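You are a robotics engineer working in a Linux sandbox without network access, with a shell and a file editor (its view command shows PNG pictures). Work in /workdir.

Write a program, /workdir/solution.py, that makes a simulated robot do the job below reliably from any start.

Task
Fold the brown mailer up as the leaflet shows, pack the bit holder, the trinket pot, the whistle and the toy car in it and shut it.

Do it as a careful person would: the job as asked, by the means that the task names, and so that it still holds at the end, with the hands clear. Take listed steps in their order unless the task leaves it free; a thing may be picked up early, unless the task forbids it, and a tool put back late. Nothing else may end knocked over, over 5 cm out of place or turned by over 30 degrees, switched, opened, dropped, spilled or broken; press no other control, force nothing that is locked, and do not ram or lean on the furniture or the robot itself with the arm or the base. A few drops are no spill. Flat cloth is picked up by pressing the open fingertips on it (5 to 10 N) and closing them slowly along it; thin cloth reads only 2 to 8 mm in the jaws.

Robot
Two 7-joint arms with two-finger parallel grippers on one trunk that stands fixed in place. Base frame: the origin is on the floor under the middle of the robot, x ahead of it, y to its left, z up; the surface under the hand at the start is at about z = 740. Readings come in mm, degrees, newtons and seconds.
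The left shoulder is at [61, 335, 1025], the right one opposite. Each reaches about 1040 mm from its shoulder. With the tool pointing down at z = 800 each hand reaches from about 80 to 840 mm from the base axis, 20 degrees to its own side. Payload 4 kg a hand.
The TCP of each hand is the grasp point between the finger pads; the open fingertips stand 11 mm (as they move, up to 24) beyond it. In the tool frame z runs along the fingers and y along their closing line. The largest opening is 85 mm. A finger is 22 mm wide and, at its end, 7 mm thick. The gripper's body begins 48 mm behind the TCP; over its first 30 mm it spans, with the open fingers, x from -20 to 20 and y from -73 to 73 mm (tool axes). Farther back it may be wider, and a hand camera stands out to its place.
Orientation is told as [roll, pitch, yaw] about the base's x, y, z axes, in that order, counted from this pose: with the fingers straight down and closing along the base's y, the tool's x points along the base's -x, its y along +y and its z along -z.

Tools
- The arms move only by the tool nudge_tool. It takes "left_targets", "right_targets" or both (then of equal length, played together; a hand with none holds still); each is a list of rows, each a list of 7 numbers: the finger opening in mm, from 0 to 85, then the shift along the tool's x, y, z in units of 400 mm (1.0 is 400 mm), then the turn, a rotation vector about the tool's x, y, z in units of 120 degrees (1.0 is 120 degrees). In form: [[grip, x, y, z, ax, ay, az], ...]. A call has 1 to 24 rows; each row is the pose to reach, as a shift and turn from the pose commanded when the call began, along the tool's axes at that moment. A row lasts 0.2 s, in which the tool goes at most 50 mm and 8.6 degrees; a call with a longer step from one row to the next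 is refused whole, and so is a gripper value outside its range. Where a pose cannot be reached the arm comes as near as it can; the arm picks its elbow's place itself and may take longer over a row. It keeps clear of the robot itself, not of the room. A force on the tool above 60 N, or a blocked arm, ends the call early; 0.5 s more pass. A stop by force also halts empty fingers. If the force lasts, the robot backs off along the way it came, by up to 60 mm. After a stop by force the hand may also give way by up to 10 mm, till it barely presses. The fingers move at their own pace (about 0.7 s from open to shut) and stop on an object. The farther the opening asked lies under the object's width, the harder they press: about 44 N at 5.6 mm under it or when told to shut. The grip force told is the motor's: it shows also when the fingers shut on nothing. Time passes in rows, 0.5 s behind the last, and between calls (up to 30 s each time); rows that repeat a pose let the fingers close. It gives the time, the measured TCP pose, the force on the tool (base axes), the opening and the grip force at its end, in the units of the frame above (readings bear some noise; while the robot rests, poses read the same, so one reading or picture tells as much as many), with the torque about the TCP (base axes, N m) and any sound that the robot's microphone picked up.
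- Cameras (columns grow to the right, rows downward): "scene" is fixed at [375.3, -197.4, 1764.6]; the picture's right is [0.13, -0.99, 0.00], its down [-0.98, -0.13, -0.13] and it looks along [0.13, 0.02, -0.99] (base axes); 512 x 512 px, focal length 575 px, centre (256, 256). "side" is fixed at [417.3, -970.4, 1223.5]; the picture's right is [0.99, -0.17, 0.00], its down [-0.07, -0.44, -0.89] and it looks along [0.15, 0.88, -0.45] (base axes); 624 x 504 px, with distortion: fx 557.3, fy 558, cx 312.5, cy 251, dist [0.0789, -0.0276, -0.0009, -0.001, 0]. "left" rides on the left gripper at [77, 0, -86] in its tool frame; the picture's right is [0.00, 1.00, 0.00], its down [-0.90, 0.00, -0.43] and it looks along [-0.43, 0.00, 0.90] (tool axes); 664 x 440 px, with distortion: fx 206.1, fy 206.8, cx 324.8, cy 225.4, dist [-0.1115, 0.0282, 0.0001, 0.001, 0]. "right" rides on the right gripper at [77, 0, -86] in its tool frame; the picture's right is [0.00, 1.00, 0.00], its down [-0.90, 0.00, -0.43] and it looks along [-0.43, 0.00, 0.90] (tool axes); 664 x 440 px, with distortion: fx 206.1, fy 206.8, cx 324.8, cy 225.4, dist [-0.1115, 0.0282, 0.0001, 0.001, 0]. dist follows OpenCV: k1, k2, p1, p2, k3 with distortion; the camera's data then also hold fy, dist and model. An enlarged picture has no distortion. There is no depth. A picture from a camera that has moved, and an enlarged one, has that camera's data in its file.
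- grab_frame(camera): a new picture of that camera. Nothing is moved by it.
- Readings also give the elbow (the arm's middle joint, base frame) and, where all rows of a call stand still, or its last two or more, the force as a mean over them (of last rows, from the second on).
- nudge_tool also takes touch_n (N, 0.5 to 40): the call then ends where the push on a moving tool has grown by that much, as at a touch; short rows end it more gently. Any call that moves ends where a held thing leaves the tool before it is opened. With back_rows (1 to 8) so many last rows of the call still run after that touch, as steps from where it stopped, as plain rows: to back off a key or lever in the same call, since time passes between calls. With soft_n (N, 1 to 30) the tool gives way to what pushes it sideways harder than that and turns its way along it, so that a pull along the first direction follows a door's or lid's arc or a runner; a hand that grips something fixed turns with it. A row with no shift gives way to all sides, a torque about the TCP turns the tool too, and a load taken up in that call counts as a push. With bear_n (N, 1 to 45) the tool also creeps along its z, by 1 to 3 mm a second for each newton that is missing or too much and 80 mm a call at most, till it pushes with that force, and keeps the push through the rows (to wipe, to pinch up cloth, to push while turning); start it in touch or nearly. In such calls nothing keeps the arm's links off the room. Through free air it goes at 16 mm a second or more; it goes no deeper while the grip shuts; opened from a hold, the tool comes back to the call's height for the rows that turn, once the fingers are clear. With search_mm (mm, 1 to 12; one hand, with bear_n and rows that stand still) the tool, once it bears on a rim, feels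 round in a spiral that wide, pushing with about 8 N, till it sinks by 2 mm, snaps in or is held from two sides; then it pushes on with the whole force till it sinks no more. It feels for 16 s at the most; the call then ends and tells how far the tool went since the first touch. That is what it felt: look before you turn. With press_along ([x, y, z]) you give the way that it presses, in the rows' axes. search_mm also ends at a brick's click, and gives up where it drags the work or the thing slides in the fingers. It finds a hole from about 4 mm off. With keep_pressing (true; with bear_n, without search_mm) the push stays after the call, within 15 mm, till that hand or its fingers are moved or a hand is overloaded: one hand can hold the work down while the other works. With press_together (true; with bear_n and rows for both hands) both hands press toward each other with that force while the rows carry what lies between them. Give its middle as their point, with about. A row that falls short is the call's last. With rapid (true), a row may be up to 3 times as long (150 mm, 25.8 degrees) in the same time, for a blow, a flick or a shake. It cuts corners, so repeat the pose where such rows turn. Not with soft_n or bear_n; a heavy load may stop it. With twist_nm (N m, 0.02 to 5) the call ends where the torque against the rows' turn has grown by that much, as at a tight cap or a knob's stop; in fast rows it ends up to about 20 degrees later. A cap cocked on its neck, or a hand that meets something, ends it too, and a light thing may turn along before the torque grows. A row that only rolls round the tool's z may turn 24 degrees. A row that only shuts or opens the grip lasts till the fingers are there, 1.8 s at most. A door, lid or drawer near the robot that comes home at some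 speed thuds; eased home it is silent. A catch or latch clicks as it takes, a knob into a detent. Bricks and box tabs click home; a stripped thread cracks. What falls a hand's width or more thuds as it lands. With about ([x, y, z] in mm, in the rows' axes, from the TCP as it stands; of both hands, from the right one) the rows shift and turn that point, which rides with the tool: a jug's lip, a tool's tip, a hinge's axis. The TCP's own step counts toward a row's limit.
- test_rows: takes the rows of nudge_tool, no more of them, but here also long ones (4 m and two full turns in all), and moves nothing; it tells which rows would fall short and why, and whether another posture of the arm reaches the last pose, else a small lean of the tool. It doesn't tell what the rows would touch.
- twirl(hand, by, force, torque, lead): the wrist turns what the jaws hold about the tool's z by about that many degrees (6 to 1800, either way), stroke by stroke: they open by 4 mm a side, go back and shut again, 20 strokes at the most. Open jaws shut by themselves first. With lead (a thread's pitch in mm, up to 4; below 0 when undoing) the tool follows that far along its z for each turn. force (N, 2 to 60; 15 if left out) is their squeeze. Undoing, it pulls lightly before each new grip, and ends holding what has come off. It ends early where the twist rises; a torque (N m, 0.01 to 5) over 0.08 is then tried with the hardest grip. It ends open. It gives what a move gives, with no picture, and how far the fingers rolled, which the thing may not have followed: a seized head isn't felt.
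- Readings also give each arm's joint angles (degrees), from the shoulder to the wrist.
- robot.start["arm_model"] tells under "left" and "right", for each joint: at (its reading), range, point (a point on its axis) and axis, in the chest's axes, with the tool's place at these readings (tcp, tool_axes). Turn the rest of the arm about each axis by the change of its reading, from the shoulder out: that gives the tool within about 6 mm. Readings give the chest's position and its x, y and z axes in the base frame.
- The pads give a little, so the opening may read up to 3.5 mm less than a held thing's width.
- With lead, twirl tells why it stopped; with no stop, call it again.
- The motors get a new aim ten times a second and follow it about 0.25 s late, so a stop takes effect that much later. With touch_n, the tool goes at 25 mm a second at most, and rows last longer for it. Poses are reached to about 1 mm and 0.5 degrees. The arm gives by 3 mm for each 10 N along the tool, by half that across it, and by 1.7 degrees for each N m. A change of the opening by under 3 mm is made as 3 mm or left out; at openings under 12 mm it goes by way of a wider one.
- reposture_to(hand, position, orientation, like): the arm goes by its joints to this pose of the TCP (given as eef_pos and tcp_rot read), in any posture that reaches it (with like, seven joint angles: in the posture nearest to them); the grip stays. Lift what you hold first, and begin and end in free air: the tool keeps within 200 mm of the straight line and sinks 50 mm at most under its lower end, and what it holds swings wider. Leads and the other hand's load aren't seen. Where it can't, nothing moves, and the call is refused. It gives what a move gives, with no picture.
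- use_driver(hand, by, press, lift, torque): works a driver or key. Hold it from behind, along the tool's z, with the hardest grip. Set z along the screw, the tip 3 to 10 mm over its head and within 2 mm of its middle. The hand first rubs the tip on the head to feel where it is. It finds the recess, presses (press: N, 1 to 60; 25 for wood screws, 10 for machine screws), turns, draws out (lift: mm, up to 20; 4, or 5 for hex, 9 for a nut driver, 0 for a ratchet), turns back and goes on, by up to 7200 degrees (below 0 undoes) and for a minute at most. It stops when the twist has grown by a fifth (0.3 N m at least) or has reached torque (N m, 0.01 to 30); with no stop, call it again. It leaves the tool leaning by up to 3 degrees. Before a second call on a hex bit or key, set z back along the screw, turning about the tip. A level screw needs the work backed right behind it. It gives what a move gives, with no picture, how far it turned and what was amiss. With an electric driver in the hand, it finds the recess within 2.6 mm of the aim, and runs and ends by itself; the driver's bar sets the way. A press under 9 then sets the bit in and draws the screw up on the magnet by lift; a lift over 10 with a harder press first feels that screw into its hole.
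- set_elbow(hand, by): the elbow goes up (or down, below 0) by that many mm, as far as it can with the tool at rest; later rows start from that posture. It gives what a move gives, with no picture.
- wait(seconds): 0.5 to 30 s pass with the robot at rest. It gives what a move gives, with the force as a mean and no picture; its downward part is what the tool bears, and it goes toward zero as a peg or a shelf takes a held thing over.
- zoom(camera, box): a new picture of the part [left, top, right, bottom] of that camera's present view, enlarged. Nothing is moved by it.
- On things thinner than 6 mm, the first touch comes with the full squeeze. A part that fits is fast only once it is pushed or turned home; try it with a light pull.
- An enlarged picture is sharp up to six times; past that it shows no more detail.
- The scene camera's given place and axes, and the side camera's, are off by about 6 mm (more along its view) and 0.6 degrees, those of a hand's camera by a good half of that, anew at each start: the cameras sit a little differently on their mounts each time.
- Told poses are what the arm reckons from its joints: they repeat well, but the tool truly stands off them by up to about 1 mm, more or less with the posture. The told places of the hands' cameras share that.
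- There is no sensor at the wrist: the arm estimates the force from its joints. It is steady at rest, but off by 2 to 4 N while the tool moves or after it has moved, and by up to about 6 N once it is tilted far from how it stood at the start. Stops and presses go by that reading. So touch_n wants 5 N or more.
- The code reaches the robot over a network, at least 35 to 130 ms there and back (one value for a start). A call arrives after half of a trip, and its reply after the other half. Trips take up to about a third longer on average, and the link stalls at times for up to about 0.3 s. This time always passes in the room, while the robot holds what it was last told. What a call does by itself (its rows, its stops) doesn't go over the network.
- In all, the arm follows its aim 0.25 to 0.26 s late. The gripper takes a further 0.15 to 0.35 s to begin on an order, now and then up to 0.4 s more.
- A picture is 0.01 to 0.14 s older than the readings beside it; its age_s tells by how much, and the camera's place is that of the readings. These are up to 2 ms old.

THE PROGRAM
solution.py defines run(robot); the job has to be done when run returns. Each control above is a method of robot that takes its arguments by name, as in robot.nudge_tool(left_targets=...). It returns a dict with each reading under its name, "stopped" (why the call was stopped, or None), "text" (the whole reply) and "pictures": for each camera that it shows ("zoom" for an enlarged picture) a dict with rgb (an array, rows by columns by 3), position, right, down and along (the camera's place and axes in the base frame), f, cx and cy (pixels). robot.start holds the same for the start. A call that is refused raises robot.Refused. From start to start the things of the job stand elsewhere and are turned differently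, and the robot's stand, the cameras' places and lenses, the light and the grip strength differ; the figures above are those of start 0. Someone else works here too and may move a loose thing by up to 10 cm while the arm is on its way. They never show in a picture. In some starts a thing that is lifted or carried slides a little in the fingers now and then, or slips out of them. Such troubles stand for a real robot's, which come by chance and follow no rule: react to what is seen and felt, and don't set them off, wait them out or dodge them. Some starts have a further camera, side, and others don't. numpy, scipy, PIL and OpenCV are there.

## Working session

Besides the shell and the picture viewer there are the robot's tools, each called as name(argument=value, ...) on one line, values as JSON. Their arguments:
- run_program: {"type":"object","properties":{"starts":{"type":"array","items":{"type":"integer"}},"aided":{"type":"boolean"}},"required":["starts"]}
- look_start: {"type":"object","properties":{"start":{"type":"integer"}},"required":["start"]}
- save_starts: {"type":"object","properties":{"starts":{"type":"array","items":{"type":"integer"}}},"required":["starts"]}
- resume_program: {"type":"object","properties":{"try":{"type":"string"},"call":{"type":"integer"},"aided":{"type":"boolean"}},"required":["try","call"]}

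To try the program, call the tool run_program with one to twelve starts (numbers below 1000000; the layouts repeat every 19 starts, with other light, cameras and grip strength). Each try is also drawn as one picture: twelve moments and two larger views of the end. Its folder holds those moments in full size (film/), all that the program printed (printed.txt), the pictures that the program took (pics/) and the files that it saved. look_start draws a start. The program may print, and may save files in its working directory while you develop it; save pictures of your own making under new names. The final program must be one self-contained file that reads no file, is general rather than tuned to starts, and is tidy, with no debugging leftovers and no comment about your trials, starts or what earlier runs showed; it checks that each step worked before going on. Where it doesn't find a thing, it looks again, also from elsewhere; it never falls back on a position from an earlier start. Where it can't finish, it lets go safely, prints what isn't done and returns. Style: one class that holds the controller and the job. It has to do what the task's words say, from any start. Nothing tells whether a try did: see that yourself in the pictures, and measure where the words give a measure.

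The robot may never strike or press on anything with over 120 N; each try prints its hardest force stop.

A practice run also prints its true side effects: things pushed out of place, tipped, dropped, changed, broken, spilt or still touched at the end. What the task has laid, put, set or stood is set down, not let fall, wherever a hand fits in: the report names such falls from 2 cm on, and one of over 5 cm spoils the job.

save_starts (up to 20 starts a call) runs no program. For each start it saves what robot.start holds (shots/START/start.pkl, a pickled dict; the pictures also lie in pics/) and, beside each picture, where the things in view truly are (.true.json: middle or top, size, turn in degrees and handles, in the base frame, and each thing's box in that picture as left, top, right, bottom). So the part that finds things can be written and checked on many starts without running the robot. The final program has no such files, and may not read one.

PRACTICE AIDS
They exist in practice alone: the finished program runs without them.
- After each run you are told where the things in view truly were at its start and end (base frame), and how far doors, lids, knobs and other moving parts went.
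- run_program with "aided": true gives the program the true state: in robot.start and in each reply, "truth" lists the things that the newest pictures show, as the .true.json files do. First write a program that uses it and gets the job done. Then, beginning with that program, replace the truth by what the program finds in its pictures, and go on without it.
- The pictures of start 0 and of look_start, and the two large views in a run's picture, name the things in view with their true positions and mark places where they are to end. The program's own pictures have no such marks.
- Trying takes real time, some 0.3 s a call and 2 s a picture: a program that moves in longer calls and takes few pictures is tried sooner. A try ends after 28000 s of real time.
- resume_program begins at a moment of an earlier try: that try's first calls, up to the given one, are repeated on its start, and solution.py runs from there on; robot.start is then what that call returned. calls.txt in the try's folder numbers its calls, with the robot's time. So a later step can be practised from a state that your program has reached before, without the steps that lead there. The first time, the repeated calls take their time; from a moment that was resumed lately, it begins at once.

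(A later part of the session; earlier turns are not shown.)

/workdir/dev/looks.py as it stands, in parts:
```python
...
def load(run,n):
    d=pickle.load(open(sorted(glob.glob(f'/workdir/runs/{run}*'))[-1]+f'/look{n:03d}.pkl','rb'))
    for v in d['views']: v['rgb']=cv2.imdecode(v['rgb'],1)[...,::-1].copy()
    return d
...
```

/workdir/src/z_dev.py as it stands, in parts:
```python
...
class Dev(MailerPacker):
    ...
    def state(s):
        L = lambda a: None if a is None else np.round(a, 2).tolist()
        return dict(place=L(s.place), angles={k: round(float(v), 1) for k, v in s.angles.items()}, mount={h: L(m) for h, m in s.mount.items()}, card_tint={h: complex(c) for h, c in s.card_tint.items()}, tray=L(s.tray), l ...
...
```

```bash
cd /workdir && cat src/z_dev.py; ls; ls dev; cat dev/lg.sh; cat dev/looks.py
```

```text
import pickle, os, time, traceback
TRUE = {'back wall':'back','front wall':'front','lid':'lid','tuck flap':'tuck'}
for _h in HANDS:
    TRUE.update({f'{_h} back ear':f'{_h} back ear',f'{_h} front ear':f'{_h} front ear',f'{_h} lid wing':f'{_h} wing',f'{_h} outer wall':f'{_h} outer',f'{_h} wall top':f'{_h} top',f'{_h} inner wall':f'{_h} inner'})
def abbr(n): return ''.join(w[0] for w in n.split()).upper() if ' ' in n else n
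class Dev(MailerPacker):
    def __init__(s, robot):
        s.T = {}; s.n = 0; s.logf = open('log.txt', 'w'); s.old = {}; s.nl = 0; s.elbow = -1e9; s.raw = []; s.shown = {}; s.skip = s.stop = None
        super().__init__(robot); s.take(robot.start)
    def log(s, *a): print(*a, file=s.logf, flush=True)
    def take(s, r):
        t = r.get('truth')
        if t is not None:
            s.seen = {x['name']: x for x in (t.get('things', t) if isinstance(t, dict) else t)}; s.T.update(s.seen)
    def true_angles(s, T=None):
        T = T or s.T
        return {v: T['brown mailer ' + k]['now'] for k, v in TRUE.items() if 'brown mailer ' + k in T}
    def call(s, control, **a):
        s.n += 1; r = super().call(control, **a); s.take(r)
        if control in ('zoom', 'grab_frame'): return r
        who = traceback.extract_stack()[::-1]; who = [f.name for f in who if f.name not in ('call','play','move','approach','press','pause','<lambda>','rise')][0]
        o = f"[{s.n}] {r['time_s']:.0f} {who}"; Rb = turn(Z, s.place[2])
        for h in HANDS:
            if h + '_targets' in a or a.get('hand') == h or control == 'wait':
                o += f" {h[0].upper()}({','.join('%.1f' % v for v in s.fingertip(h))}|{','.join('%.0f' % v for v in Rb.T @ r[h + '_contact_force'])}|{r[h + '_width']:.0f})"
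        if s.T:
            now = {k: round(v) for k, v in s.true_angles().items()}; m = s.T.get('brown mailer')
            if m: now['box'] = (int(m['centre'][0]), int(m['centre'][1]), int(m['yaw']), int(m.get('tilt', 0)))
            o += ' ' + ' '.join(f'{abbr(k)}={v}'.replace(' ', '') for k, v in now.items() if v != s.old.get(k, 0)); s.old = now
        ex = [l[:140] for l in r['text'].split('\n') if not l.startswith(('left_', 'right_', 'chest', 'time_s')) and 'joints allow' not in l]
        if s.tray is not None and r['left_elbow'][0] > s.tray.mean(0)[0] - 290 and r['left_elbow'][1] > s.elbow: s.elbow = r['left_elbow'][1]; s.elbow_at = s.n
        if 'leant' in r['text']: print('LEANT', s.n)
        s.log(o, *ex, '#', [int(v) for v in r['left_joint angles']], [int(v) for v in r['right_joint angles']], [int(v) for v in r['left_elbow']])
        return r
    def keep(s, **d):
        s.nl += 1
        def pack(v): return {**v, 'rgb': cv2.imencode('.jpg', v['rgb'][..., ::-1], [1, 97])[1]}
        pickle.dump({**d, 'views': [pack(v) for v in s.raw], 'state': s.state(), 'truth': dict(s.T), 'seen': list(s.shown), 'n': s.n, 'step': s.step, 'readings': {k: v for k, v in s.readings.items() if k.startswith(HANDS)}}, open(f'look{s.nl:03d}.pkl', 'wb'))
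        s.raw = []; s.shown = {}
    def state(s):
        L = lambda a: None if a is None else np.round(a, 2).tolist()
        return dict(place=L(s.place), angles={k: round(float(v), 1) for k, v in s.angles.items()}, mount={h: L(m) for h, m in s.mount.items()}, card_tint={h: complex(c) for h, c in s.card_tint.items()}, tray=L(s.tray), leaflet=L(s.leaflet), grip={h: float(g) for h, g in s.grip.items()}, lens={h: {k: (complex(v) if k == 'centre' else np.asarray(v).tolist()) for k, v in c.items() if k != 'rgb'} for h, c in s.lens.items()})
    def restore(s, d):
        s.place = np.array(d['place']); s.angles = d['angles']; s.mount = {h: np.array(m) for h, m in d['mount'].items()}; s.card_tint = d['card_tint']; s.grip = d['grip']
        s.tray, s.leaflet = np.array(d['tray']), np.array(d['leaflet'])
    def view_of(s, picture, hand):
        s.raw.append({**picture, 'hand': hand}); s.shown.update(getattr(s, 'seen', {})); return super().view_of(picture, hand)
    def measure(s, *a):
        q = super().measure(*a); s.qs.append(round(float(q), 2)); return q
    def look(s, folded=(), loose=False):
        prior = dict(place=s.place.copy(), angles=dict(s.angles), folded=dict(folded), loose=loose, tag=''); s.qs = []; t0 = time.process_time()
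        try: return super().look(folded, loose)
        finally:
            t = s.true_angles(s.shown) if s.T else {}; m = s.shown.get('brown mailer'); e = ''
            if m: e = s.place - [*m['centre'][:2], m['yaw']]; e[:2] = turn(Z, s.place[2])[:2, :2].T @ e[:2]; e = 'err ' + str(e.round(1).tolist())
            s.keep(**prior); f = {abbr(k): '%.0f' % s.angles[k] + ('/%.0f' % t[k] if k in t else '') for k in [*dict(folded), *(('front', 'back', 'lid') if folded else ())]}
            s.log('  look', s.nl, 'q', s.qs, s.place.round(1).tolist(), e, str(f).replace("'", '').replace(': ', '='), '%.1fs' % (time.process_time() - t0))
    def things_in(s, view, middle, reach):
        r = super().things_in(view, middle, reach)
        if s.raw: s.keep(tag='thing', middle=middle, reach=reach)
        s.log('  things', s.nl, {abbr(k): (len(v[0]), v[1].round().tolist()) + (((v[0].mean(0) - s.T[k]['centre'][:2]).round().tolist(),) if k in s.T else ()) for k, v in r.items()}); return r
    def packed(s):
        r = super().packed(); s.log('  packed', {abbr(k): round(float(v)) for k, v in r.items()}); return r
    def let_go(s):
        s.log('LETGO', traceback.format_exc().strip().split('\n')[-1][:150]); print('  (call', s.n, ')'); super().let_go()
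    def accomplish(s, what, step):
        if s.skip:
            if s.skip not in what: return True
            s.skip = None
        if s.stop and s.stop in what: raise KeyboardInterrupt
        s.step = what; s.log('==', what, 'call', s.n); print(repr((what, s.n, s.state())), file=open('state.txt', 'a'))
        def wrapped(a):
            n0 = s.n; ok = step(a)
            if not ok: print('FAILED', what, 'calls', n0, s.n); s.log('FAILED', what)
            return ok
        if step == s.survey:
            ok = super().accomplish(what, step); s.log('  survey', s.state()['mount'], s.card_tint, s.tray.mean(0).round(), s.leaflet[[0, -1]].round().tolist()); return ok
        return super().accomplish(what, wrapped)
def run(robot):
    s = CLASS(robot)
    try: MAIN(s)
    except KeyboardInterrupt: pass
    print('elbow', int(s.elbow - s.tray.mean(0)[1]), 'at', getattr(s, 'elbow_at', 0), 'calls', s.n)
dev
pics
runs
shots
solution.py
src
start0
e1.py
e10.py
e11.py
e12.py
e2.py
e3.py
e4.py
e5.py
e6.py
e7.py
e8.py
e9.py
fake.py
fk.py
kin.py
lg.sh
lib.py
looks.py
m_rp.py
mont.py
rect.py
t1.py
top.py
track.py
trep.py
vis.py
#!/bin/bash
# lg.sh RUN 'step' [n] [j]  : log lines of a step
f=/workdir/runs/$1/log.txt
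awk -v p="== $2" 'index($0,p)==1{on=1;print;next} /^==/{on=0} on' $f | sed -E 's/(left|right) joints allow[^]]*\]//g' | head -${3:-60} | if [ -z "$4" ]; then sed 's/#.*//' | grep -v '^  look.*{}$'; else cat; fi | cut -c1-230
import sys,glob,pickle,numpy as np,cv2
def load(run,n):
    d=pickle.load(open(sorted(glob.glob(f'/workdir/runs/{run}*'))[-1]+f'/look{n:03d}.pkl','rb'))
    for v in d['views']: v['rgb']=cv2.imdecode(v['rgb'],1)[...,::-1].copy()
    return d
def mont(ims,nc,sz,path='/workdir/pics/m.png'):
    ims=[cv2.resize(i,None,fx=sz/max(i.shape[:2]),fy=sz/max(i.shape[:2]),interpolation=cv2.INTER_AREA if sz<max(i.shape[:2]) else cv2.INTER_CUBIC) for i in ims]
    h=max(i.shape[0] for i in ims); W=np.zeros((h*((len(ims)+nc-1)//nc),sz*nc,3),'u1')
    for k,i in enumerate(ims): W[k//nc*h:k//nc*h+i.shape[0],k%nc*sz:k%nc*sz+i.shape[1]]=i
    cv2.imwrite(path,W[...,::-1])
if __name__=='__main__':
    if len(sys.argv)==2:
        for f in sorted(glob.glob(sorted(glob.glob(f'/workdir/runs/{sys.argv[1]}*'))[-1]+'/look*.pkl')):
            d=pickle.load(open(f,'rb')); print(f[-7:-4],d['step'][:22],d.get('tag',''),'F' if d.get('folded') else '',end=' | ')
    else:
        ims=[]
        for a in sys.argv[4:]:
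            n,_,k=a.partition(':'); d=load(sys.argv[1],int(n))
            for i,v in enumerate(d['views']):
                if k and str(i) not in k: continue
                im=v['rgb'].copy(); cv2.putText(im,f'{n}:{i}',(5,25),0,0.9,(255,255,0),2); ims.append(im)
        mont(ims,int(sys.argv[2]),int(sys.argv[3]))
```

```bash
cd /workdir && sed -n 268,290p src/d_job.py; ls runs | tail -12; ls runs/072_start2 | head -20
```

```text
        self.move(hand, at(95, 62, 8), at(102, 70, 8), at(130, 75, 8), at(170, 80, 8), step=15)

    def roll_in(self, hand):
        """Straddle the wall, draw the inner wall down, pinch both and push the tabs into their slots."""
        def at(x, z, opening):
            return self.pose(hand, (SIDE[hand] * (x + opening / 2), -4, z), 0, -10, camera=Y, opening=opening)

        self.move(hand, at(165, 100, 60), at(165, 80, 60), at(150, 77, 60), dwell=1)
        self.move(hand, *[at(x, z, 60) for x, z in ((124, 77), (92, 76), (70, 70), (57, 63), (55, 55))], step=12)
        self.move(hand, at(61, 53, 48), dwell=3)
        self.move(hand, at(55, 50, 48), *[at(x, z, 102 - x) for x, z in ((57, 42), (60, 34), (65, 23), (70, 12))],
                  step=4, dwell=1)
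        if self.opening(hand) < 40:
            self.move(hand, *[at(x, 12, 100 - x) for x in range(73, 89, 3)], step=1, dwell=2)
            self.move(hand, at(92.5, 12, 5), dwell=4)
        if self.opening(hand) > 15:
            raise RuntimeError("the inner wall is caught in the jaws")
        self.move(hand, at(92.5, -5, 5), step=1.5, dwell=2)
        self.move(hand, at(92.5, 6, 5))
        self.move(hand, at(75, 7, 40), dwell=3)
        self.move(hand, at(62, 15, 66), at(54, 30, 85), dwell=2)
        self.approach(hand, *[at(x, z, 85) for x, z in ((50, 55), (58, 80), (75, 110))], step=20)

069_start14
069_start17
069_start8
070_start8
071_start19
071_start27
071_start29
071_start32
072_start19
072_start2
072_start27
072_start6
calls.txt
film
film.png
log.txt
look001.pkl
look002.pkl
look003.pkl
look004.pkl
look005.pkl
look006.pkl
look007.pkl
look008.pkl
look009.pkl
look010.pkl
look011.pkl
look012.pkl
look013.pkl
look014.pkl
look015.pkl
look016.pkl
```

```bash
cd /workdir && dev/lg.sh 072_start2 'folding the right ears' 40 j; echo; dev/lg.sh 072_start27 'folding the right ears' 40 j; echo;  dev/lg.sh 072_start19 'folding the right ears' 40 j
```

```text
== folding the right ears call 132
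[133] 199 hold L(-31.4,-0.4,123.9|3,-2,-1|0)  # [61, 49, 42, 77, -60, 61, 84] [-55, 40, -52, 92, 12, 64, 95] [216, 50, 1297]
  look 20 q [0.58] [495.4, -206.7, -88.2] err [0.6, -0.6, -0.2] {} 1.1s
[136] 202 hold L(-28.3,-0.6,79.9|1,-0,0|0)  # [60, 52, 38, 79, -63, 56, 88] [-55, 40, -52, 92, 12, 64, 95] [229, 41, 1279]
[137] 203 hold L(-28.7,-0.4,9.8|1,-1,1|0)  # [59, 58, 36, 81, -70, 51, 95] [-55, 40, -52, 92, 12, 64, 95] [248, 23, 1243]
[138] 205 hold L(-27.4,-0.1,6.9|-5,-8,24|0) box=(497,-206,-88,0) # [59, 58, 35, 81, -71, 50, 96] [-55, 40, -52, 92, 12, 64, 95] [250, 24, 1242]
[139] 206 hold L(-27.4,-0.1,7.0|-2,-3,25|0)  # [59, 58, 34, 82, -71, 49, 97] [-55, 40, -52, 92, 12, 64, 95] [249, 25, 1243]
  look 21 q [0.6] [496.0, -207.0, -88.4] err [1.0, -1.0, -0.4] {} 0.9s
[142] 210 fold_ear R(140.3,-91.9,36.0|1,-0,-2|0) box=(497,-207,-88,0) # [59, 58, 34, 82, -71, 49, 97] [-50, 43, -48, 119, 28, 34, 102] [250, 25, 1245]
[143] 214 fold_ear R(75.5,-27.3,35.4|2,2,1|0) front=74 RFE=131 # [59, 58, 34, 82, -71, 49, 97] [-35, 46, -45, 110, 27, 37, 93] [250, 26, 1245]
[144] 219 fold_ear L(-27.8,-0.8,7.0|-1,-3,24|0) R(75.7,-27.1,35.5|2,2,0|0)  # [59, 58, 34, 82, -71, 49, 97] [-35, 46, -45, 110, 27, 37, 93] [250, 26, 1245]
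[145] 222 fold_ear R(170.7,-62.4,105.9|1,-0,-1|0) front=72 RFE=76 # [59, 58, 34, 82, -71, 49, 97] [-55, 39, -55, 109, 22, 50, 108] [250, 25, 1245]
[146] 224 fold_ear R(139.8,93.1,37.5|4,3,5|0) back=70 # [59, 58, 34, 82, -71, 49, 97] [-43, 65, -52, 78, 20, 58, 118] [250, 26, 1245]
[147] 227 fold_ear R(73.5,27.0,34.0|7,3,1|0) back=86 RBE=142 RW=117 RT=1 box=(490,-204,-92,0) # [59, 57, 34, 82, -71, 49, 97] [-48, 58, -54, 106, 23, 31, 113] [249, 26, 1246]
[148] 233 fold_ear L(-30.1,-4.1,6.8|-4,-6,25|0) R(72.9,26.9,34.0|6,3,1|0) back=85 # [59, 57, 34, 82, -71, 49, 97] [-48, 58, -54, 106, 23, 31, 113] [249, 26, 1246]
[149] 235 fold_ear R(170.2,59.7,104.4|1,1,-1|0) back=77 lid=-15 RBE=83 RW=67 # [59, 57, 34, 82, -71, 49, 97] [-55, 58, -59, 87, 19, 57, 121] [249, 26, 1246]
[150] 236 retire R(169.6,59.9,145.7|2,2,-1|0)  # [59, 57, 34, 82, -71, 49, 97] [-55, 54, -61, 85, 17, 61, 120] [249, 26, 1246]
[151] 238 retire R(200.1,-15.0,163.9|1,2,-1|0)  # [59, 57, 34, 82, -71, 49, 97] [-55, 40, -52, 92, 12, 64, 95] [249, 26, 1246]
[152] 239 retire L(-29.2,-5.0,127.8|3,-3,0|0) box=(490,-203,-92,0) # [62, 48, 42, 77, -60, 60, 83] [-55, 40, -52, 92, 12, 65, 95] [213, 51, 1300]
[153] 240 retire L(-200.0,-14.2,164.7|2,-2,-0|0)  # [58, 35, 47, 95, -51, 62, 97] [-55, 40, -52, 92, 12, 65, 95] [195, 125, 1366]
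  look 22 q [0.66] [488.8, -203.4, -92.3] err [0.4, -1.2, -0.3] {RFE=78/76, RBE=83/83, front=74, back=78, lid=-16} 2.2s

== folding the right ears call 190
[191] 296 hold L(-29.2,-0.7,123.4|-1,-1,1|0)  # [69, 50, 56, 86, -70, 67, 93] [-46, 32, -37, 98, 0, 60, 104] [179, 25, 1290]
  look 29 q [0.69] [473.0, -176.2, -88.2] err [0.1, -1.0, -0.2] {} 1.0s
[194] 298 hold L(-31.0,0.5,79.7|-3,-2,0|0)  # [68, 53, 54, 88, -75, 63, 98] [-46, 32, -37, 98, 0, 60, 104] [190, 14, 1270]
[195] 300 hold L(-30.3,0.5,9.6|-0,-2,1|0)  # [66, 59, 49, 90, -82, 58, 105] [-46, 32, -37, 98, 0, 60, 104] [211, -4, 1233]
[196] 301 hold L(-29.9,0.8,7.3|-9,-8,25|0)  # [66, 59, 49, 90, -83, 58, 105] [-46, 32, -37, 98, 0, 60, 104] [212, -2, 1232]
[197] 302 hold L(-30.0,0.8,7.5|2,-2,23|0)  # [66, 59, 48, 92, -84, 57, 107] [-46, 32, -37, 98, 0, 60, 104] [212, -1, 1234]
  look 30 q [0.68] [473.3, -176.2, -88.2] err [0.2, -0.7, -0.2] {} 1.3s
[200] 307 fold_ear R(139.2,-92.4,35.8|-0,-1,1|0)  # [66, 59, 48, 92, -84, 57, 107] [-39, 36, -36, 125, 12, 26, 113] [212, -1, 1235]
[201] 310 fold_ear R(75.4,-25.7,36.4|1,-0,1|0) front=78 RFE=130 # [66, 59, 48, 92, -84, 57, 107] [-24, 39, -33, 115, 11, 30, 104] [212, -1, 1235]
[202] 316 fold_ear L(-30.1,0.5,7.5|1,-2,25|0) R(75.6,-25.8,36.4|0,-0,1|0) front=77 # [66, 59, 48, 92, -84, 57, 107] [-24, 39, -33, 115, 11, 30, 105] [212, -1, 1235]
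[203] 318 fold_ear R(171.6,-61.3,105.5|-1,1,0|0) front=75 RFE=75 # [66, 59, 48, 92, -84, 57, 107] [-46, 31, -42, 114, 8, 44, 119] [212, -1, 1235]
[204] 321 fold_ear R(139.2,93.2,35.7|-0,2,0|0) RBE=0 # [66, 59, 48, 92, -84, 57, 107] [-38, 58, -41, 85, 6, 51, 126] [212, -1, 1235]
[205] 324 fold_ear R(73.3,28.2,36.3|1,-0,-1|0) back=79 RBE=128 # [66, 59, 48, 92, -84, 57, 107] [-42, 51, -45, 113, 6, 22, 125] [212, -1, 1235]
[206] 330 fold_ear L(-30.1,0.5,7.5|1,-2,25|0) R(73.2,28.2,36.3|2,0,-1|0) back=78 # [66, 59, 48, 92, -84, 57, 107] [-42, 51, -45, 113, 6, 22, 125] [212, -1, 1235]
[207] 333 fold_ear R(170.0,60.6,106.2|2,0,-0|0) back=75 RBE=74 # [66, 59, 48, 92, -84, 57, 107] [-50, 49, -48, 94, 4, 50, 131] [212, -1, 1235]
[208] 334 retire R(170.9,60.7,144.8|-1,-1,2|0)  # [66, 59, 48, 92, -84, 57, 107] [-51, 45, -50, 92, 2, 54, 130] [212, -1, 1235]
[209] 335 retire R(199.0,-15.9,165.4|-2,1,1|0)  # [66, 59, 48, 92, -84, 57, 107] [-47, 31, -39, 99, 0, 60, 103] [212, -1, 1235]
[210] 337 retire L(-32.5,-2.4,127.8|-2,-0,-1|0) box=(473,-174,-88,0) # [70, 49, 56, 87, -70, 66, 93] [-47, 31, -39, 99, 0, 60, 103] [178, 30, 1295]
[211] 338 retire L(-200.6,-14.1,164.5|-0,-0,1|0)  # [66, 37, 64, 102, -58, 68, 106] [-47, 31, -39, 99, 0, 60, 103] [169, 95, 1355]
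  look 31 q [0.73] [471.7, -173.7, -88.2] err [-0.3, -1.3, -0.2] {RFE=77/75, RBE=76/74, front=77, back=76, lid=-17} 2.8s

== folding the right ears call 178
[179] 267 hold L(-31.0,0.3,124.1|2,-0,-1|0)  # [62, 52, 38, 66, -57, 61, 76] [-59, 39, -45, 90, 8, 67, 104] [222, 34, 1276]
  look 28 q [0.7] [484.2, -268.5, -90.6] err [0.5, 0.2, -0.6] {} 1.1s
[182] 269 hold L(-29.5,-0.3,80.4|1,1,0|0)  # [62, 56, 37, 69, -60, 57, 79] [-59, 39, -45, 90, 8, 67, 104] [226, 21, 1257]
[183] 271 hold L(-29.3,-0.6,8.9|1,1,0|0)  # [61, 61, 33, 71, -64, 51, 85] [-59, 39, -45, 90, 8, 67, 104] [243, 8, 1223]
[184] 272 hold L(-28.6,0.2,7.5|-6,-5,25|0)  # [60, 61, 32, 71, -65, 50, 85] [-59, 39, -45, 90, 8, 67, 104] [247, 8, 1223]
[185] 274 hold L(-28.5,0.0,7.6|-1,-1,24|0)  # [60, 61, 32, 72, -65, 49, 87] [-59, 39, -45, 90, 8, 67, 104] [247, 10, 1225]
  look 29 q [0.68] [484.6, -268.7, -90.7] err [0.6, 0.6, -0.7] {} 0.9s
[188] 277 fold_ear R(140.1,-92.7,36.3|-1,-2,1|0)  # [60, 61, 32, 72, -65, 49, 87] [-56, 41, -43, 119, 23, 35, 113] [247, 10, 1225]
[189] 281 fold_ear R(75.1,-26.8,36.3|1,1,2|0) RFE=132 # [60, 61, 32, 72, -65, 49, 87] [-42, 44, -42, 111, 22, 36, 104] [247, 10, 1225]
[190] 287 fold_ear L(-28.7,-0.3,7.6|-1,-1,24|0) R(75.2,-26.6,36.4|1,1,2|0) front=77 RFE=131 # [60, 61, 32, 72, -65, 49, 87] [-42, 44, -42, 111, 22, 36, 104] [247, 10, 1225]
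[191] 290 fold_ear R(171.0,-61.9,105.9|-0,1,-1|0) front=75 RFE=76 # [60, 61, 32, 72, -65, 49, 87] [-62, 38, -51, 108, 18, 51, 119] [248, 10, 1226]
[192] 292 fold_ear R(138.8,93.2,37.3|2,-0,4|0) back=68 # [60, 61, 32, 72, -65, 49, 87] [-49, 64, -48, 77, 16, 61, 125] [248, 10, 1226]
[193] 295 fold_ear R(72.7,27.0,34.4|2,0,0|0) back=83 RBE=133 RW=107 box=(483,-268,-91,0) # [60, 60, 31, 72, -65, 49, 87] [-56, 57, -52, 107, 17, 32, 123] [247, 12, 1225]
[194] 300 fold_ear L(-29.0,-1.2,7.3|-1,-1,25|0) R(72.6,27.5,34.6|2,0,-0|0) back=82 RW=106 # [60, 60, 31, 72, -65, 49, 87] [-56, 57, -52, 107, 17, 32, 123] [247, 12, 1225]
[195] 303 fold_ear R(170.2,59.7,105.4|-1,0,-2|0) back=76 RBE=77 RW=61 # [60, 60, 31, 72, -65, 49, 87] [-60, 56, -55, 86, 15, 59, 129] [247, 12, 1225]
[196] 304 retire R(170.3,59.6,144.7|0,-1,-0|0)  # [60, 60, 31, 72, -65, 49, 87] [-61, 53, -57, 84, 13, 64, 128] [247, 12, 1225]
[197] 305 retire R(199.8,-15.5,164.3|-3,0,3|0)  # [60, 60, 31, 72, -65, 49, 87] [-60, 39, -47, 91, 9, 67, 103] [247, 12, 1225]
[198] 306 retire L(-31.1,-2.7,124.5|2,1,0|0) box=(482,-267,-91,0) # [62, 52, 38, 67, -57, 61, 75] [-60, 39, -47, 90, 9, 67, 103] [221, 34, 1277]
[199] 308 retire L(-199.4,-15.4,166.2|2,0,-1|0)  # [59, 37, 42, 88, -49, 62, 89] [-60, 39, -47, 90, 9, 67, 103] [196, 109, 1355]
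  look 30 q [0.7] [482.2, -267.0, -91.5] err [-0.0, 0.2, -0.5] {RFE=78/76, RBE=78/77, front=77, back=77, lid=-16} 2.3s
```

```bash
cd /workdir && for r in 072_start2 072_start27 072_start19 072_start6; do python3 - <<EOF
l=open('runs/$r/state.txt').readline()
import numpy as np
w,n,s=eval(l)
print('$r',{h:(np.round(c['position'],1).tolist(),round(c['f']),np.round(np.array(c['axes'])[:,2],2).tolist()) for h,c in s['lens'].items()})
EOF
done; for r in 072_start2 072_start27 072_start19; do dev/lg.sh $r 'folding the back wall' 60 | grep -E 'look|RW' | tail -4; done; ls shots | head -30
```

```text
072_start2 {'left': ([76.7, 0.1, -85.8], 206, [-0.43, -0.0, 0.9]), 'right': ([76.9, -0.1, -86.2], 206, [-0.43, -0.0, 0.9])}
072_start27 {'left': ([77.4, 0.1, -85.9], 206, [-0.43, -0.0, 0.9]), 'right': ([76.8, 0.3, -86.4], 206, [-0.43, -0.0, 0.9])}
072_start19 {'left': ([76.7, 0.2, -85.8], 206, [-0.43, -0.0, 0.9]), 'right': ([76.8, -0.1, -86.0], 206, [-0.43, -0.0, 0.9])}
072_start6 {'left': ([77.2, 0.5, -85.9], 206, [-0.43, -0.0, 0.9]), 'right': ([76.7, -0.6, -86.5], 206, [-0.43, 0.0, 0.9])}
[84] 126 fold_back_wall L(-48.5,-43.6,4.2|-0,-3,34|0) R(114.3,1.6,120.6|7,6,15|3) back=140 lid=-36 LBE=-11 RBE=-11 RW=-10 
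[85] 128 fold_back_wall R(113.5,104.5,135.3|5,2,-3|3) back=82 lid=-17 LBE=-1 RBE=-1 RW=5 box=(421,-195,-89,0) 
[86] 129 fold_back_wall R(113.2,105.5,135.8|4,2,-1|40) back=77 RW=6 box=(421,-195,-88,0) 
  look 13 q [0.73] [418.7, -193.0, -88.8] err [-0.0, -1.3, 0.2] {back=77, lid=-18, RW=4/6, front=1} 2.4s
[78] 114 fold_back_wall R(113.0,134.6,122.7|2,3,-3|3) back=53 front=1 lid=5 RW=18 box=(358,-170,-91,0) 
[79] 118 fold_back_wall R(114.0,-0.1,121.7|5,5,20|4) back=138 lid=-32 LBE=-5 RBE=-5 RW=-9 
[81] 126 fold_back_wall R(114.1,104.8,135.3|3,-1,2|3) back=81 lid=-16 LBE=-1 RBE=-1 RW=4 box=(358,-170,-90,0) 
  look 13 q [0.77] [355.4, -167.6, -90.6] err [-0.4, -0.6, 0.4] {back=77, lid=-15, RW=3/4, front=-1} 2.4s
[100] 141 fold_back_wall R(112.6,133.5,120.9|0,1,-1|3) back=52 front=1 lid=5 RW=19 box=(401,-258,-93,0) 
[101] 144 fold_back_wall R(113.8,-0.5,121.3|6,2,20|4) back=137 lid=-31 LBE=-4 RBE=-4 RW=-8 
[103] 153 fold_back_wall R(114.2,103.2,133.9|1,-1,-0|3) back=81 lid=-16 LBE=-1 RBE=-1 RW=5 
  look 17 q [0.84] [399.1, -256.3, -93.0] err [0.3, -0.9, 0.0] {back=75, lid=-15, RW=5/5, front=-0} 2.5s
0
1
10
11
12
13
14
15
16
17
18
2
3
4
5
6
7
8
9
```

View /workdir/runs/072_start19/film.png

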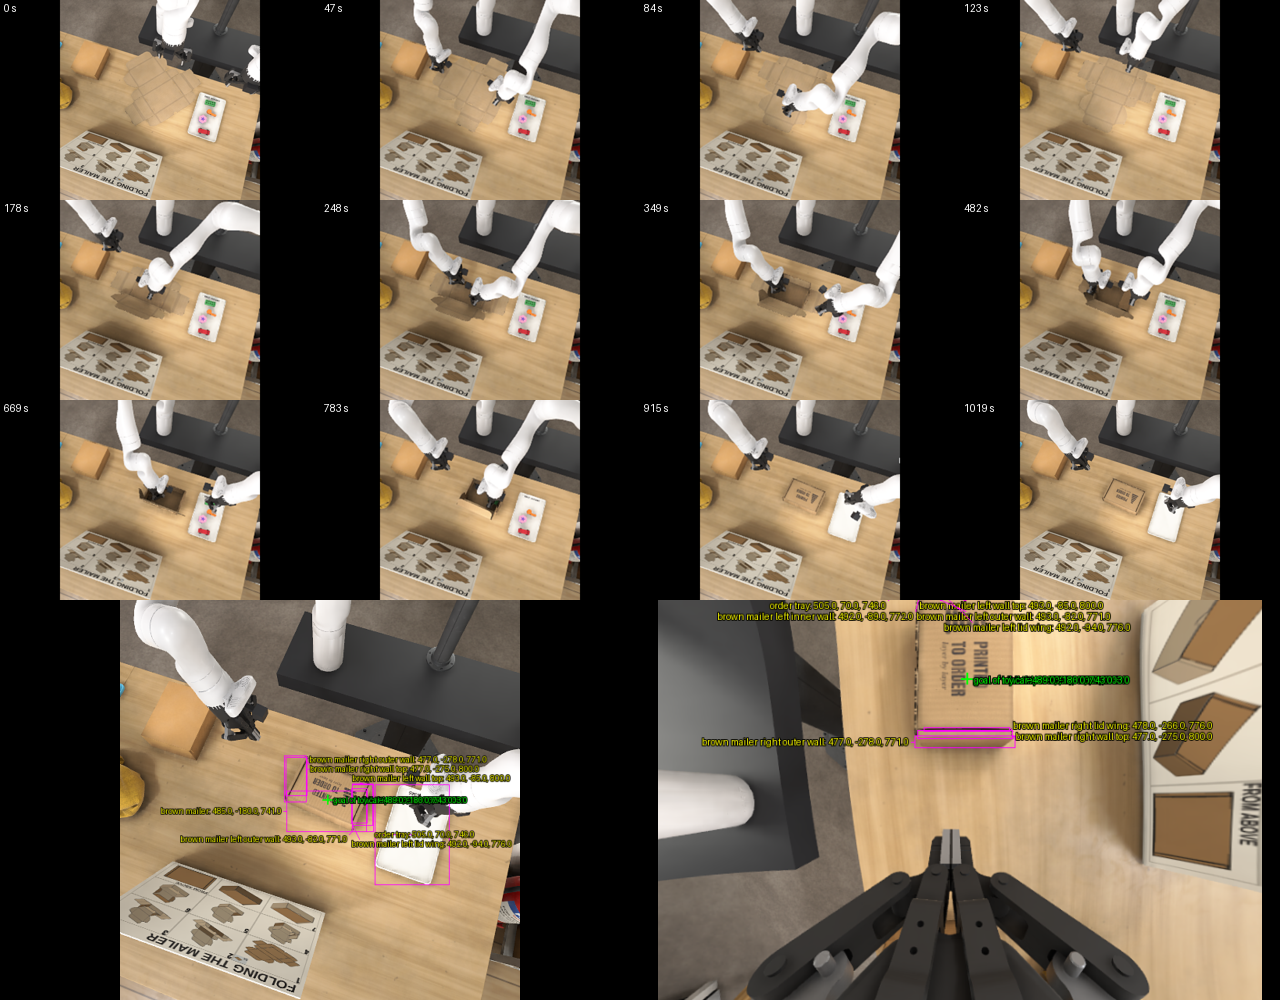

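```bash
cd /workdir && cat dev/kin.py; ls runs/072_start19/film; dev/lg.sh 072_start19 'packing' 120 | cut -c1-200
```

```text
"""offline kinematic pass over layouts: python3 dev/kin.py K..."""
import sys,os,json; sys.path.insert(0,'/workdir/dev')
from fake import *
os.makedirs('/tmp/kin',exist_ok=True); os.chdir('/tmp/kin')
g={}; exec(open('/workdir/solution.py').read(),g); globals().update({k:g[k] for k in('on_table','apply','TRAY','SQUARE','THINGS','turn','Z','HANDS','PIVOT')})
class F(Fake):
    def check(s,h,p):
        t=super().check(h,p); s.log[-1]+=(s.who.step,)
        if t: s.bad.setdefault((s.who.step,h),t[len(h)+14:])
        return ''
class Kin(g['Dev']):
    def keep(s,**k): pass
    def snap(s,*a): return None
    def search(s,*a):
        m=s.T['brown mailer']; return np.array([*m['centre'][:2],m['yaw']],float)
    def look(s,folded=(),**k): s.angles.update(folded); return []
    def refine(s,*a,**k): pass
    def log(s,*a): pass
    def roll_in(s,h): super().roll_in(h); s.clicks=2
    def things_in(s,*a):
        r={}
        for n in THINGS:
            t=s.T[n]; P=np.array([(x,y,0) for x in np.linspace(-.5,.5,20)*t['size'][0] for y in np.linspace(-.5,.5,10)*t['size'][1]]); P=apply(on_table(*t['centre'][:2],t['yaw']),P)[:,:2]
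            if n not in s.done: r[n]=(P,P.mean(0))
        return r
    done=()
    def opening(s,h): return THINGS[s.now][1] if getattr(s,'now',0) and s.grip[h]==0 and h=='left' else super().opening(h)
    def carry(s,n): s.now=n; super().carry(n); s.done+=(n,); s.now=None
    def packed(s): s.retire('left','right'); return dict.fromkeys(s.done,0)
if os.environ.get('LIKE'): g['POSTURE']['left']=eval(os.environ['LIKE'])
for k in map(int,sys.argv[1:]):
    f=F(k); f.bad={}; s=Kin(f); f.who=s
    b,c=np.array(s.T['bit holder']['centre']),np.array(s.T['toy car']['centre']); tray=(b+c)[:2]/2-[5,0]
    g['find_pale']=lambda v,o,*a: tray+np.array(TRAY[:4])*(1,1.08) if o is TRAY else tray+np.c_[np.full(133,float(os.environ.get('LEAF',275))),np.linspace(-160,-560,133)]
    s.work(); E={}; J={}
    for n,h,q,P,st in f.log:
        if h=='left' and P[3][0]>tray[0]-300: E[st]=max(E.get(st,-999),P[3][1]-tray[1])
    print(k,'t',int(f.t),'tray',tray,'elbow>120:',{a:int(b) for a,b in E.items() if b>120},'bad',f.bad)
    if os.environ.get("V"): print('   place',s.place,'min q6',{st[8:]:(int(min(q[5] for n,h,q,P,t in f.log if h=='right' and t==st)),int(max(q[6] for n,h,q,P,t in f.log if h=='right' and t==st))) for st in dict.fromkeys(x[4] for x in f.log if x[1]=='right') if min(q[5] for n,h,q,P,t in f.log if h=='right' and t==st)<15})
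00_0s.png
01_47s.png
02_84s.png
03_123s.png
04_178s.png
05_248s.png
06_349s.png
07_482s.png
08_669s.png
09_783s.png
10_915s.png
11_1019s.png
== packing the four things call 474
  look 67 q [0.71] [484.8, -180.5, -94.9] err [0.5, -0.1, 0.1] {} 0.7s
  things 67 {}
  things 67 {}
  packed {}
[477] 765 aim_at L(-326.1,-7.2,150.9|2,0,-1|42)  
  things 68 {'BH': (1553, [431.0, 65.0], [0.0, -0.0]), 'TP': (1494, [529.0, 50.0], [-0.0, -0.0]), 'whistle': (608, [478.0, 73.0], [2.0, -7.0]), 'TC': (1274, [589.0, 76.0], [-1.0, 0.0])}
[479] 767 go_over L(-239.6,-74.6,87.6|-0,0,-1|42)  
  things 69 {'BH': (1348, [432.0, 62.0], [1.0, -3.0]), 'TP': (1746, [530.0, 50.0], [-0.0, 0.0]), 'whistle': (552, [479.0, 74.0], [1.0, -12.0])}
[481] 768 aim_at L(-236.6,-74.2,87.6|-0,0,-1|42)  
[482] 769 lower L(-236.8,-72.8,42.2|0,-1,0|42)  
[483] 772 lower L(-237.2,-73.0,4.1|-0,-0,0|42)  stopped in row 10 (left hand): the force on the tool changed by as much as was asked; the commanded pose now lies on the row's line, as far  
[484] 773 carry L(-236.3,-73.6,8.6|0,-1,-2|42)  
[485] 774 carry L(-236.5,-73.7,8.0|-1,-0,-2|26)  
[486] 776 carry L(-236.0,-73.2,88.3|0,-0,-1|26)  
[487] 778 go_over L(-47.6,-1.0,87.4|0,0,-0|26)  
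[488] 779 lower L(-49.3,-1.5,42.0|1,0,1|26)  
[489] 782 lower L(-48.6,-1.5,7.0|1,-1,1|26)  stopped in row 10 (left hand): the force on the tool changed by as much as was asked; the commanded pose now lies on the row's line, as far  
[490] 783 carry L(-48.4,-1.6,8.6|1,-1,0|35)  
[491] 784 carry L(-49.1,-1.1,87.5|1,0,-1|35)  
[492] 785 retire L(-49.3,-1.1,144.8|0,1,-2|35)  
[493] 787 retire L(-199.8,-14.9,166.1|3,0,-1|0)  
  look 70 q [0.71] [484.8, -180.4, -94.9] err [0.5, -0.2, 0.1] {} 0.7s
  things 70 {'BH': (1388, [487.0, -132.0], [-1.0, -4.0])}
  things 70 {'BH': (1679, [488.0, -130.0], [0.0, -1.0])}
  packed {'BH': 1}
[496] 789 aim_at L(-325.5,-8.0,150.4|3,-1,-0|56)  
  things 71 {'TP': (1527, [530.0, 49.0], [-0.0, -1.0]), 'whistle': (602, [479.0, 73.0], [2.0, -7.0]), 'TC': (1283, [589.0, 76.0], [-1.0, -0.0])}
[498] 791 go_over L(-232.1,24.6,87.0|0,-0,-1|56)  
  things 72 {'TP': (1625, [530.0, 50.0], [-0.0, 0.0]), 'TC': (1250, [590.0, 74.0], [0.0, -2.0])}
[500] 792 aim_at L(-233.1,25.6,88.6|1,-0,0|56)  
[501] 794 lower L(-234.7,24.7,41.9|1,-0,1|56)  
[502] 796 lower L(-235.0,24.8,4.3|-0,-2,2|56)  stopped in row 10 (left hand): the force on the tool changed by as much as was asked; the commanded pose now lies on the row's line, as far  
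[503] 797 carry L(-232.8,25.0,7.7|-1,0,-1|56)  
[504] 799 carry L(-233.3,24.8,9.9|1,0,-1|46)  
[505] 800 carry L(-232.6,25.3,90.5|0,-1,-1|46)  
[506] 805 go_over L(0.8,32.5,89.6|-0,-1,-1|46)  
[507] 807 lower L(-0.4,30.1,44.3|1,-1,0|46)  
[508] 809 lower L(0.1,30.0,8.6|-0,0,1|46)  stopped in row 10 (left hand): the force on the tool changed by as much as was asked; the commanded pose now lies on the row's line, as far  
[509] 811 carry L(0.2,30.2,11.1|0,1,0|55)  
[510] 812 carry L(-0.4,29.6,88.1|0,0,-2|55)  
[511] 812 retire L(-0.7,30.6,145.2|-0,-1,-2|55)  
[512] 816 retire L(-200.0,-15.8,164.2|2,1,-0|0)  
  look 73 q [0.71] [484.7, -180.5, -95.0] err [0.5, -0.2, 0.0] {} 0.6s
  things 73 {'BH': (1371, [487.0, -132.0], [-1.0, -4.0]), 'TP': (1779, [514.0, -184.0], [-0.0, -1.0])}
  things 73 {'BH': (1673, [488.0, -129.0], [-0.0, -1.0]), 'TP': (1737, [514.0, -183.0], [0.0, -1.0])}
  packed {'BH': 2, 'TP': 1}
[515] 818 aim_at L(-325.6,-7.2,149.9|1,-0,-0|40)  
  things 74 {'whistle': (590, [479.0, 73.0], [2.0, -7.0]), 'TC': (1281, [589.0, 76.0], [-1.0, -0.0])}
[517] 819 go_over L(-251.5,-28.5,87.9|1,-1,-0|40)  
  things 75 {'whistle': (586, [480.0, 74.0], [1.0, -11.0]), 'TC': (1317, [590.0, 74.0], [0.0, -4.0])}
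[519] 820 aim_at L(-253.3,-26.1,88.3|1,-0,-1|40)  
[520] 822 lower L(-253.8,-27.8,41.6|0,-1,-1|40)  
[521] 824 lower L(-253.4,-27.3,4.2|1,-2,0|40)  stopped in row 10 (left hand): the force on the tool changed by as much as was asked; the commanded pose now lies on the row's line, as far  
[522] 825 carry L(-253.4,-27.9,7.9|0,-1,-1|40)  
[523] 827 carry L(-253.4,-27.7,7.8|2,-1,-1|23)  
[524] 828 carry L(-253.6,-28.3,87.5|0,0,-1|23)  
[525] 831 go_over L(1.9,-26.7,88.0|0,-1,-1|23)  
[526] 833 lower L(1.9,-25.8,41.4|1,-1,0|23)  
[527] 835 lower L(2.8,-26.1,10.2|0,1,1|23)  stopped in row 10 (left hand): the force on the tool changed by as much as was asked; the commanded pose now lies on the row's line, as far  
[528] 837 carry L(1.9,-26.4,11.9|1,-0,-0|32) box=(484,-180,-95,0) 
[529] 838 carry L(2.6,-26.1,87.8|-0,-1,0|32)  
[530] 839 retire L(1.7,-25.4,144.3|0,-2,-1|32)  
[531] 842 retire L(-199.6,-15.7,165.1|3,1,0|0)  
  look 76 q [0.71] [484.9, -180.3, -94.9] err [0.2, 0.9, 0.1] {} 0.9s
  things 76 {'BH': (1414, [488.0, -132.0], [1.0, -4.0]), 'TP': (1703, [515.0, -184.0], [1.0, -1.0]), 'whistle': (1280, [462.0, -183.0], [-3.0, -7.0])}
  things 76 {'BH': (1647, [488.0, -129.0], [1.0, -0.0]), 'TP': (1682, [515.0, -184.0], [1.0, -1.0]), 'whistle': (1349, [464.0, -179.0], [-1.0, -0.0])}
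  packed {'whistle': 6, 'BH': 2, 'TP': 1}
[534] 846 aim_at L(-323.8,-7.3,151.0|1,0,-1|40)  
  things 77 {'TC': (1271, [590.0, 76.0], [-0.0, -0.0])}
[536] 848 go_over L(-265.2,82.3,87.8|1,0,-0|40)  
  things 78 {'TC': (1195, [590.0, 73.0], [1.0, -2.0])}
[538] 849 aim_at L(-261.8,83.6,87.7|-0,-1,-1|40)  
[539] 850 lower L(-261.3,83.8,42.1|1,0,1|40)  
[540] 853 lower L(-261.2,83.7,6.0|1,-0,-0|40)  stopped in row 10 (left hand): the force on the tool changed by as much as was asked; the commanded pose now lies on the row's line, as far  
[541] 854 carry L(-261.1,83.4,10.0|1,0,-1|40)  
[542] 855 carry L(-261.1,82.9,9.9|0,-1,-1|29)  
[543] 857 carry L(-261.3,83.8,88.7|1,-1,-2|29)  
[544] 860 go_over L(51.3,-0.5,88.7|0,0,-1|29)  
[545] 862 lower L(52.3,-1.3,43.0|0,0,-1|29)  
[546] 865 lower L(51.9,-0.7,8.0|-0,-1,2|29)  stopped in row 10 (left hand): the force on the tool changed by as much as was asked; the commanded pose now lies on the row's line, as far  
[547] 867 carry L(51.1,-1.4,8.9|0,-1,-0|38)  
[548] 868 carry L(50.6,-0.6,88.4|2,-0,0|38)  
[549] 869 retire L(50.6,-0.9,145.1|1,-1,-0|38)  
[550] 872 retire L(-198.7,-14.7,164.3|2,1,-1|0)  
  look 79 q [0.7] [484.8, -180.3, -95.0] err [0.3, 0.8, 0.0] {} 0.8s
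  things 79 {'BH': (1400, [487.0, -132.0], [-0.0, -3.0]), 'TP': (1709, [515.0, -184.0], [0.0, -1.0]), 'whistle': (1285, [462.0, -184.0], [-3.0, -7.0]), 'TC': (1272, [480.0, -230.0], [-0.0, 1.0])}
  things 79 {'BH': (1646, [488.0, -129.0], [1.0, -0.0]), 'TP': (1681, [515.0, -183.0], [1.0, -1.0]), 'whistle': (1343, [464.0, -179.0], [-1.0, -0.0]), 'TC': (1172, [480.0, -229.0], [0.0, 1.0])}
  packed {'TC': 2, 'whistle': 6, 'BH': 2, 'TP': 1}
```

```bash
cd /workdir && dev/lg.sh 072_start19 'shutting' 70 | grep -E 'look|FAIL|lid=' | cut -c1-200; python3 - <<'EOF'
import sys; sys.path.insert(0,'dev')
from looks import *
for n in (74,76,79):
    d=load('072_start19',n); print({k:v for k,v in d['truth']['whistle'].items() if k!='box'})
EOF
python3 dev/looks.py 072_start19 3 430 74 75 79 82
```

```text
  look 80 q [0.67] [485.0, -180.4, -94.9] err [0.3, 1.0, 0.1] {} 0.7s
  look 81 q [0.65] [485.0, -180.7, -95.0] err [0.7, 0.1, -0.0] {} 0.8s
[564] 891 shut R(27.6,110.6,138.3|0,-0,2|85) lid=-36 tuck=73 
[565] 896 shut R(27.4,-63.0,109.0|1,0,3|85) lid=57 tuck=64 
[567] 900 shut R(27.1,-39.6,103.4|0,0,3|45) lid=58 tuck=79 
[568] 902 shut R(27.1,-30.8,98.6|0,-3,3|36) lid=60 tuck=109 
[569] 904 shut R(27.1,-33.2,78.5|-0,-1,4|43) lid=71 tuck=107 
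[571] 908 shut R(27.5,-52.6,57.1|2,-0,7|53) lid=91 tuck=89 
  look 82 q [0.67] [484.1, -180.1, -94.8] err [0.1, -0.9, 0.2] {lid=92, tuck=73, front=100, back=91} 2.9s
FAILED shutting the lid
  look 83 q [0.65] [484.5, -179.4, -95.2] err [-0.5, -0.6, -0.2] {} 0.8s
  look 84 q [0.63] [484.5, -180.3, -95.1] err [0.4, -0.5, -0.1] {} 1.3s
  look 85 q [0.71] [484.2, -180.1, -95.0] err [0.2, -0.8, 0.0] {lid=92, tuck=73, front=100, back=91} 2.4s
FAILED shutting the lid
  look 86 q [0.63] [484.4, -179.5, -95.3] err [-0.4, -0.6, -0.3] {} 0.6s
  look 87 q [0.64] [484.4, -180.3, -95.1] err [0.3, -0.5, -0.1] {} 0.8s
  look 88 q [0.71] [484.3, -180.3, -94.9] err [0.4, -0.6, 0.1] {lid=92, tuck=72, front=100, back=91} 2.6s
FAILED shutting the lid
  look 89 q [0.62] [484.4, -179.7, -95.2] err [-0.3, -0.6, -0.2] {} 0.8s
  look 90 q [0.64] [484.5, -180.3, -95.2] err [0.3, -0.5, -0.2] {} 0.9s
{'name': 'whistle', 'centre': [480.0, 87.0, 752.0], 'size': [53.0, 24.0, 17.0], 'yaw': -94.0, 'tilt': 0, 'foot_top_z': [744.0, 761.0]}
{'name': 'whistle', 'centre': [469.0, -177.0, 760.0], 'size': [53.0, 24.0, 17.0], 'yaw': -170.0, 'tilt': 21, 'foot_top_z': [742.0, 778.0]}
{'name': 'whistle', 'centre': [469.0, -177.0, 760.0], 'size': [53.0, 24.0, 17.0], 'yaw': -170.0, 'tilt': 21, 'foot_top_z': [742.0, 778.0]}
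```

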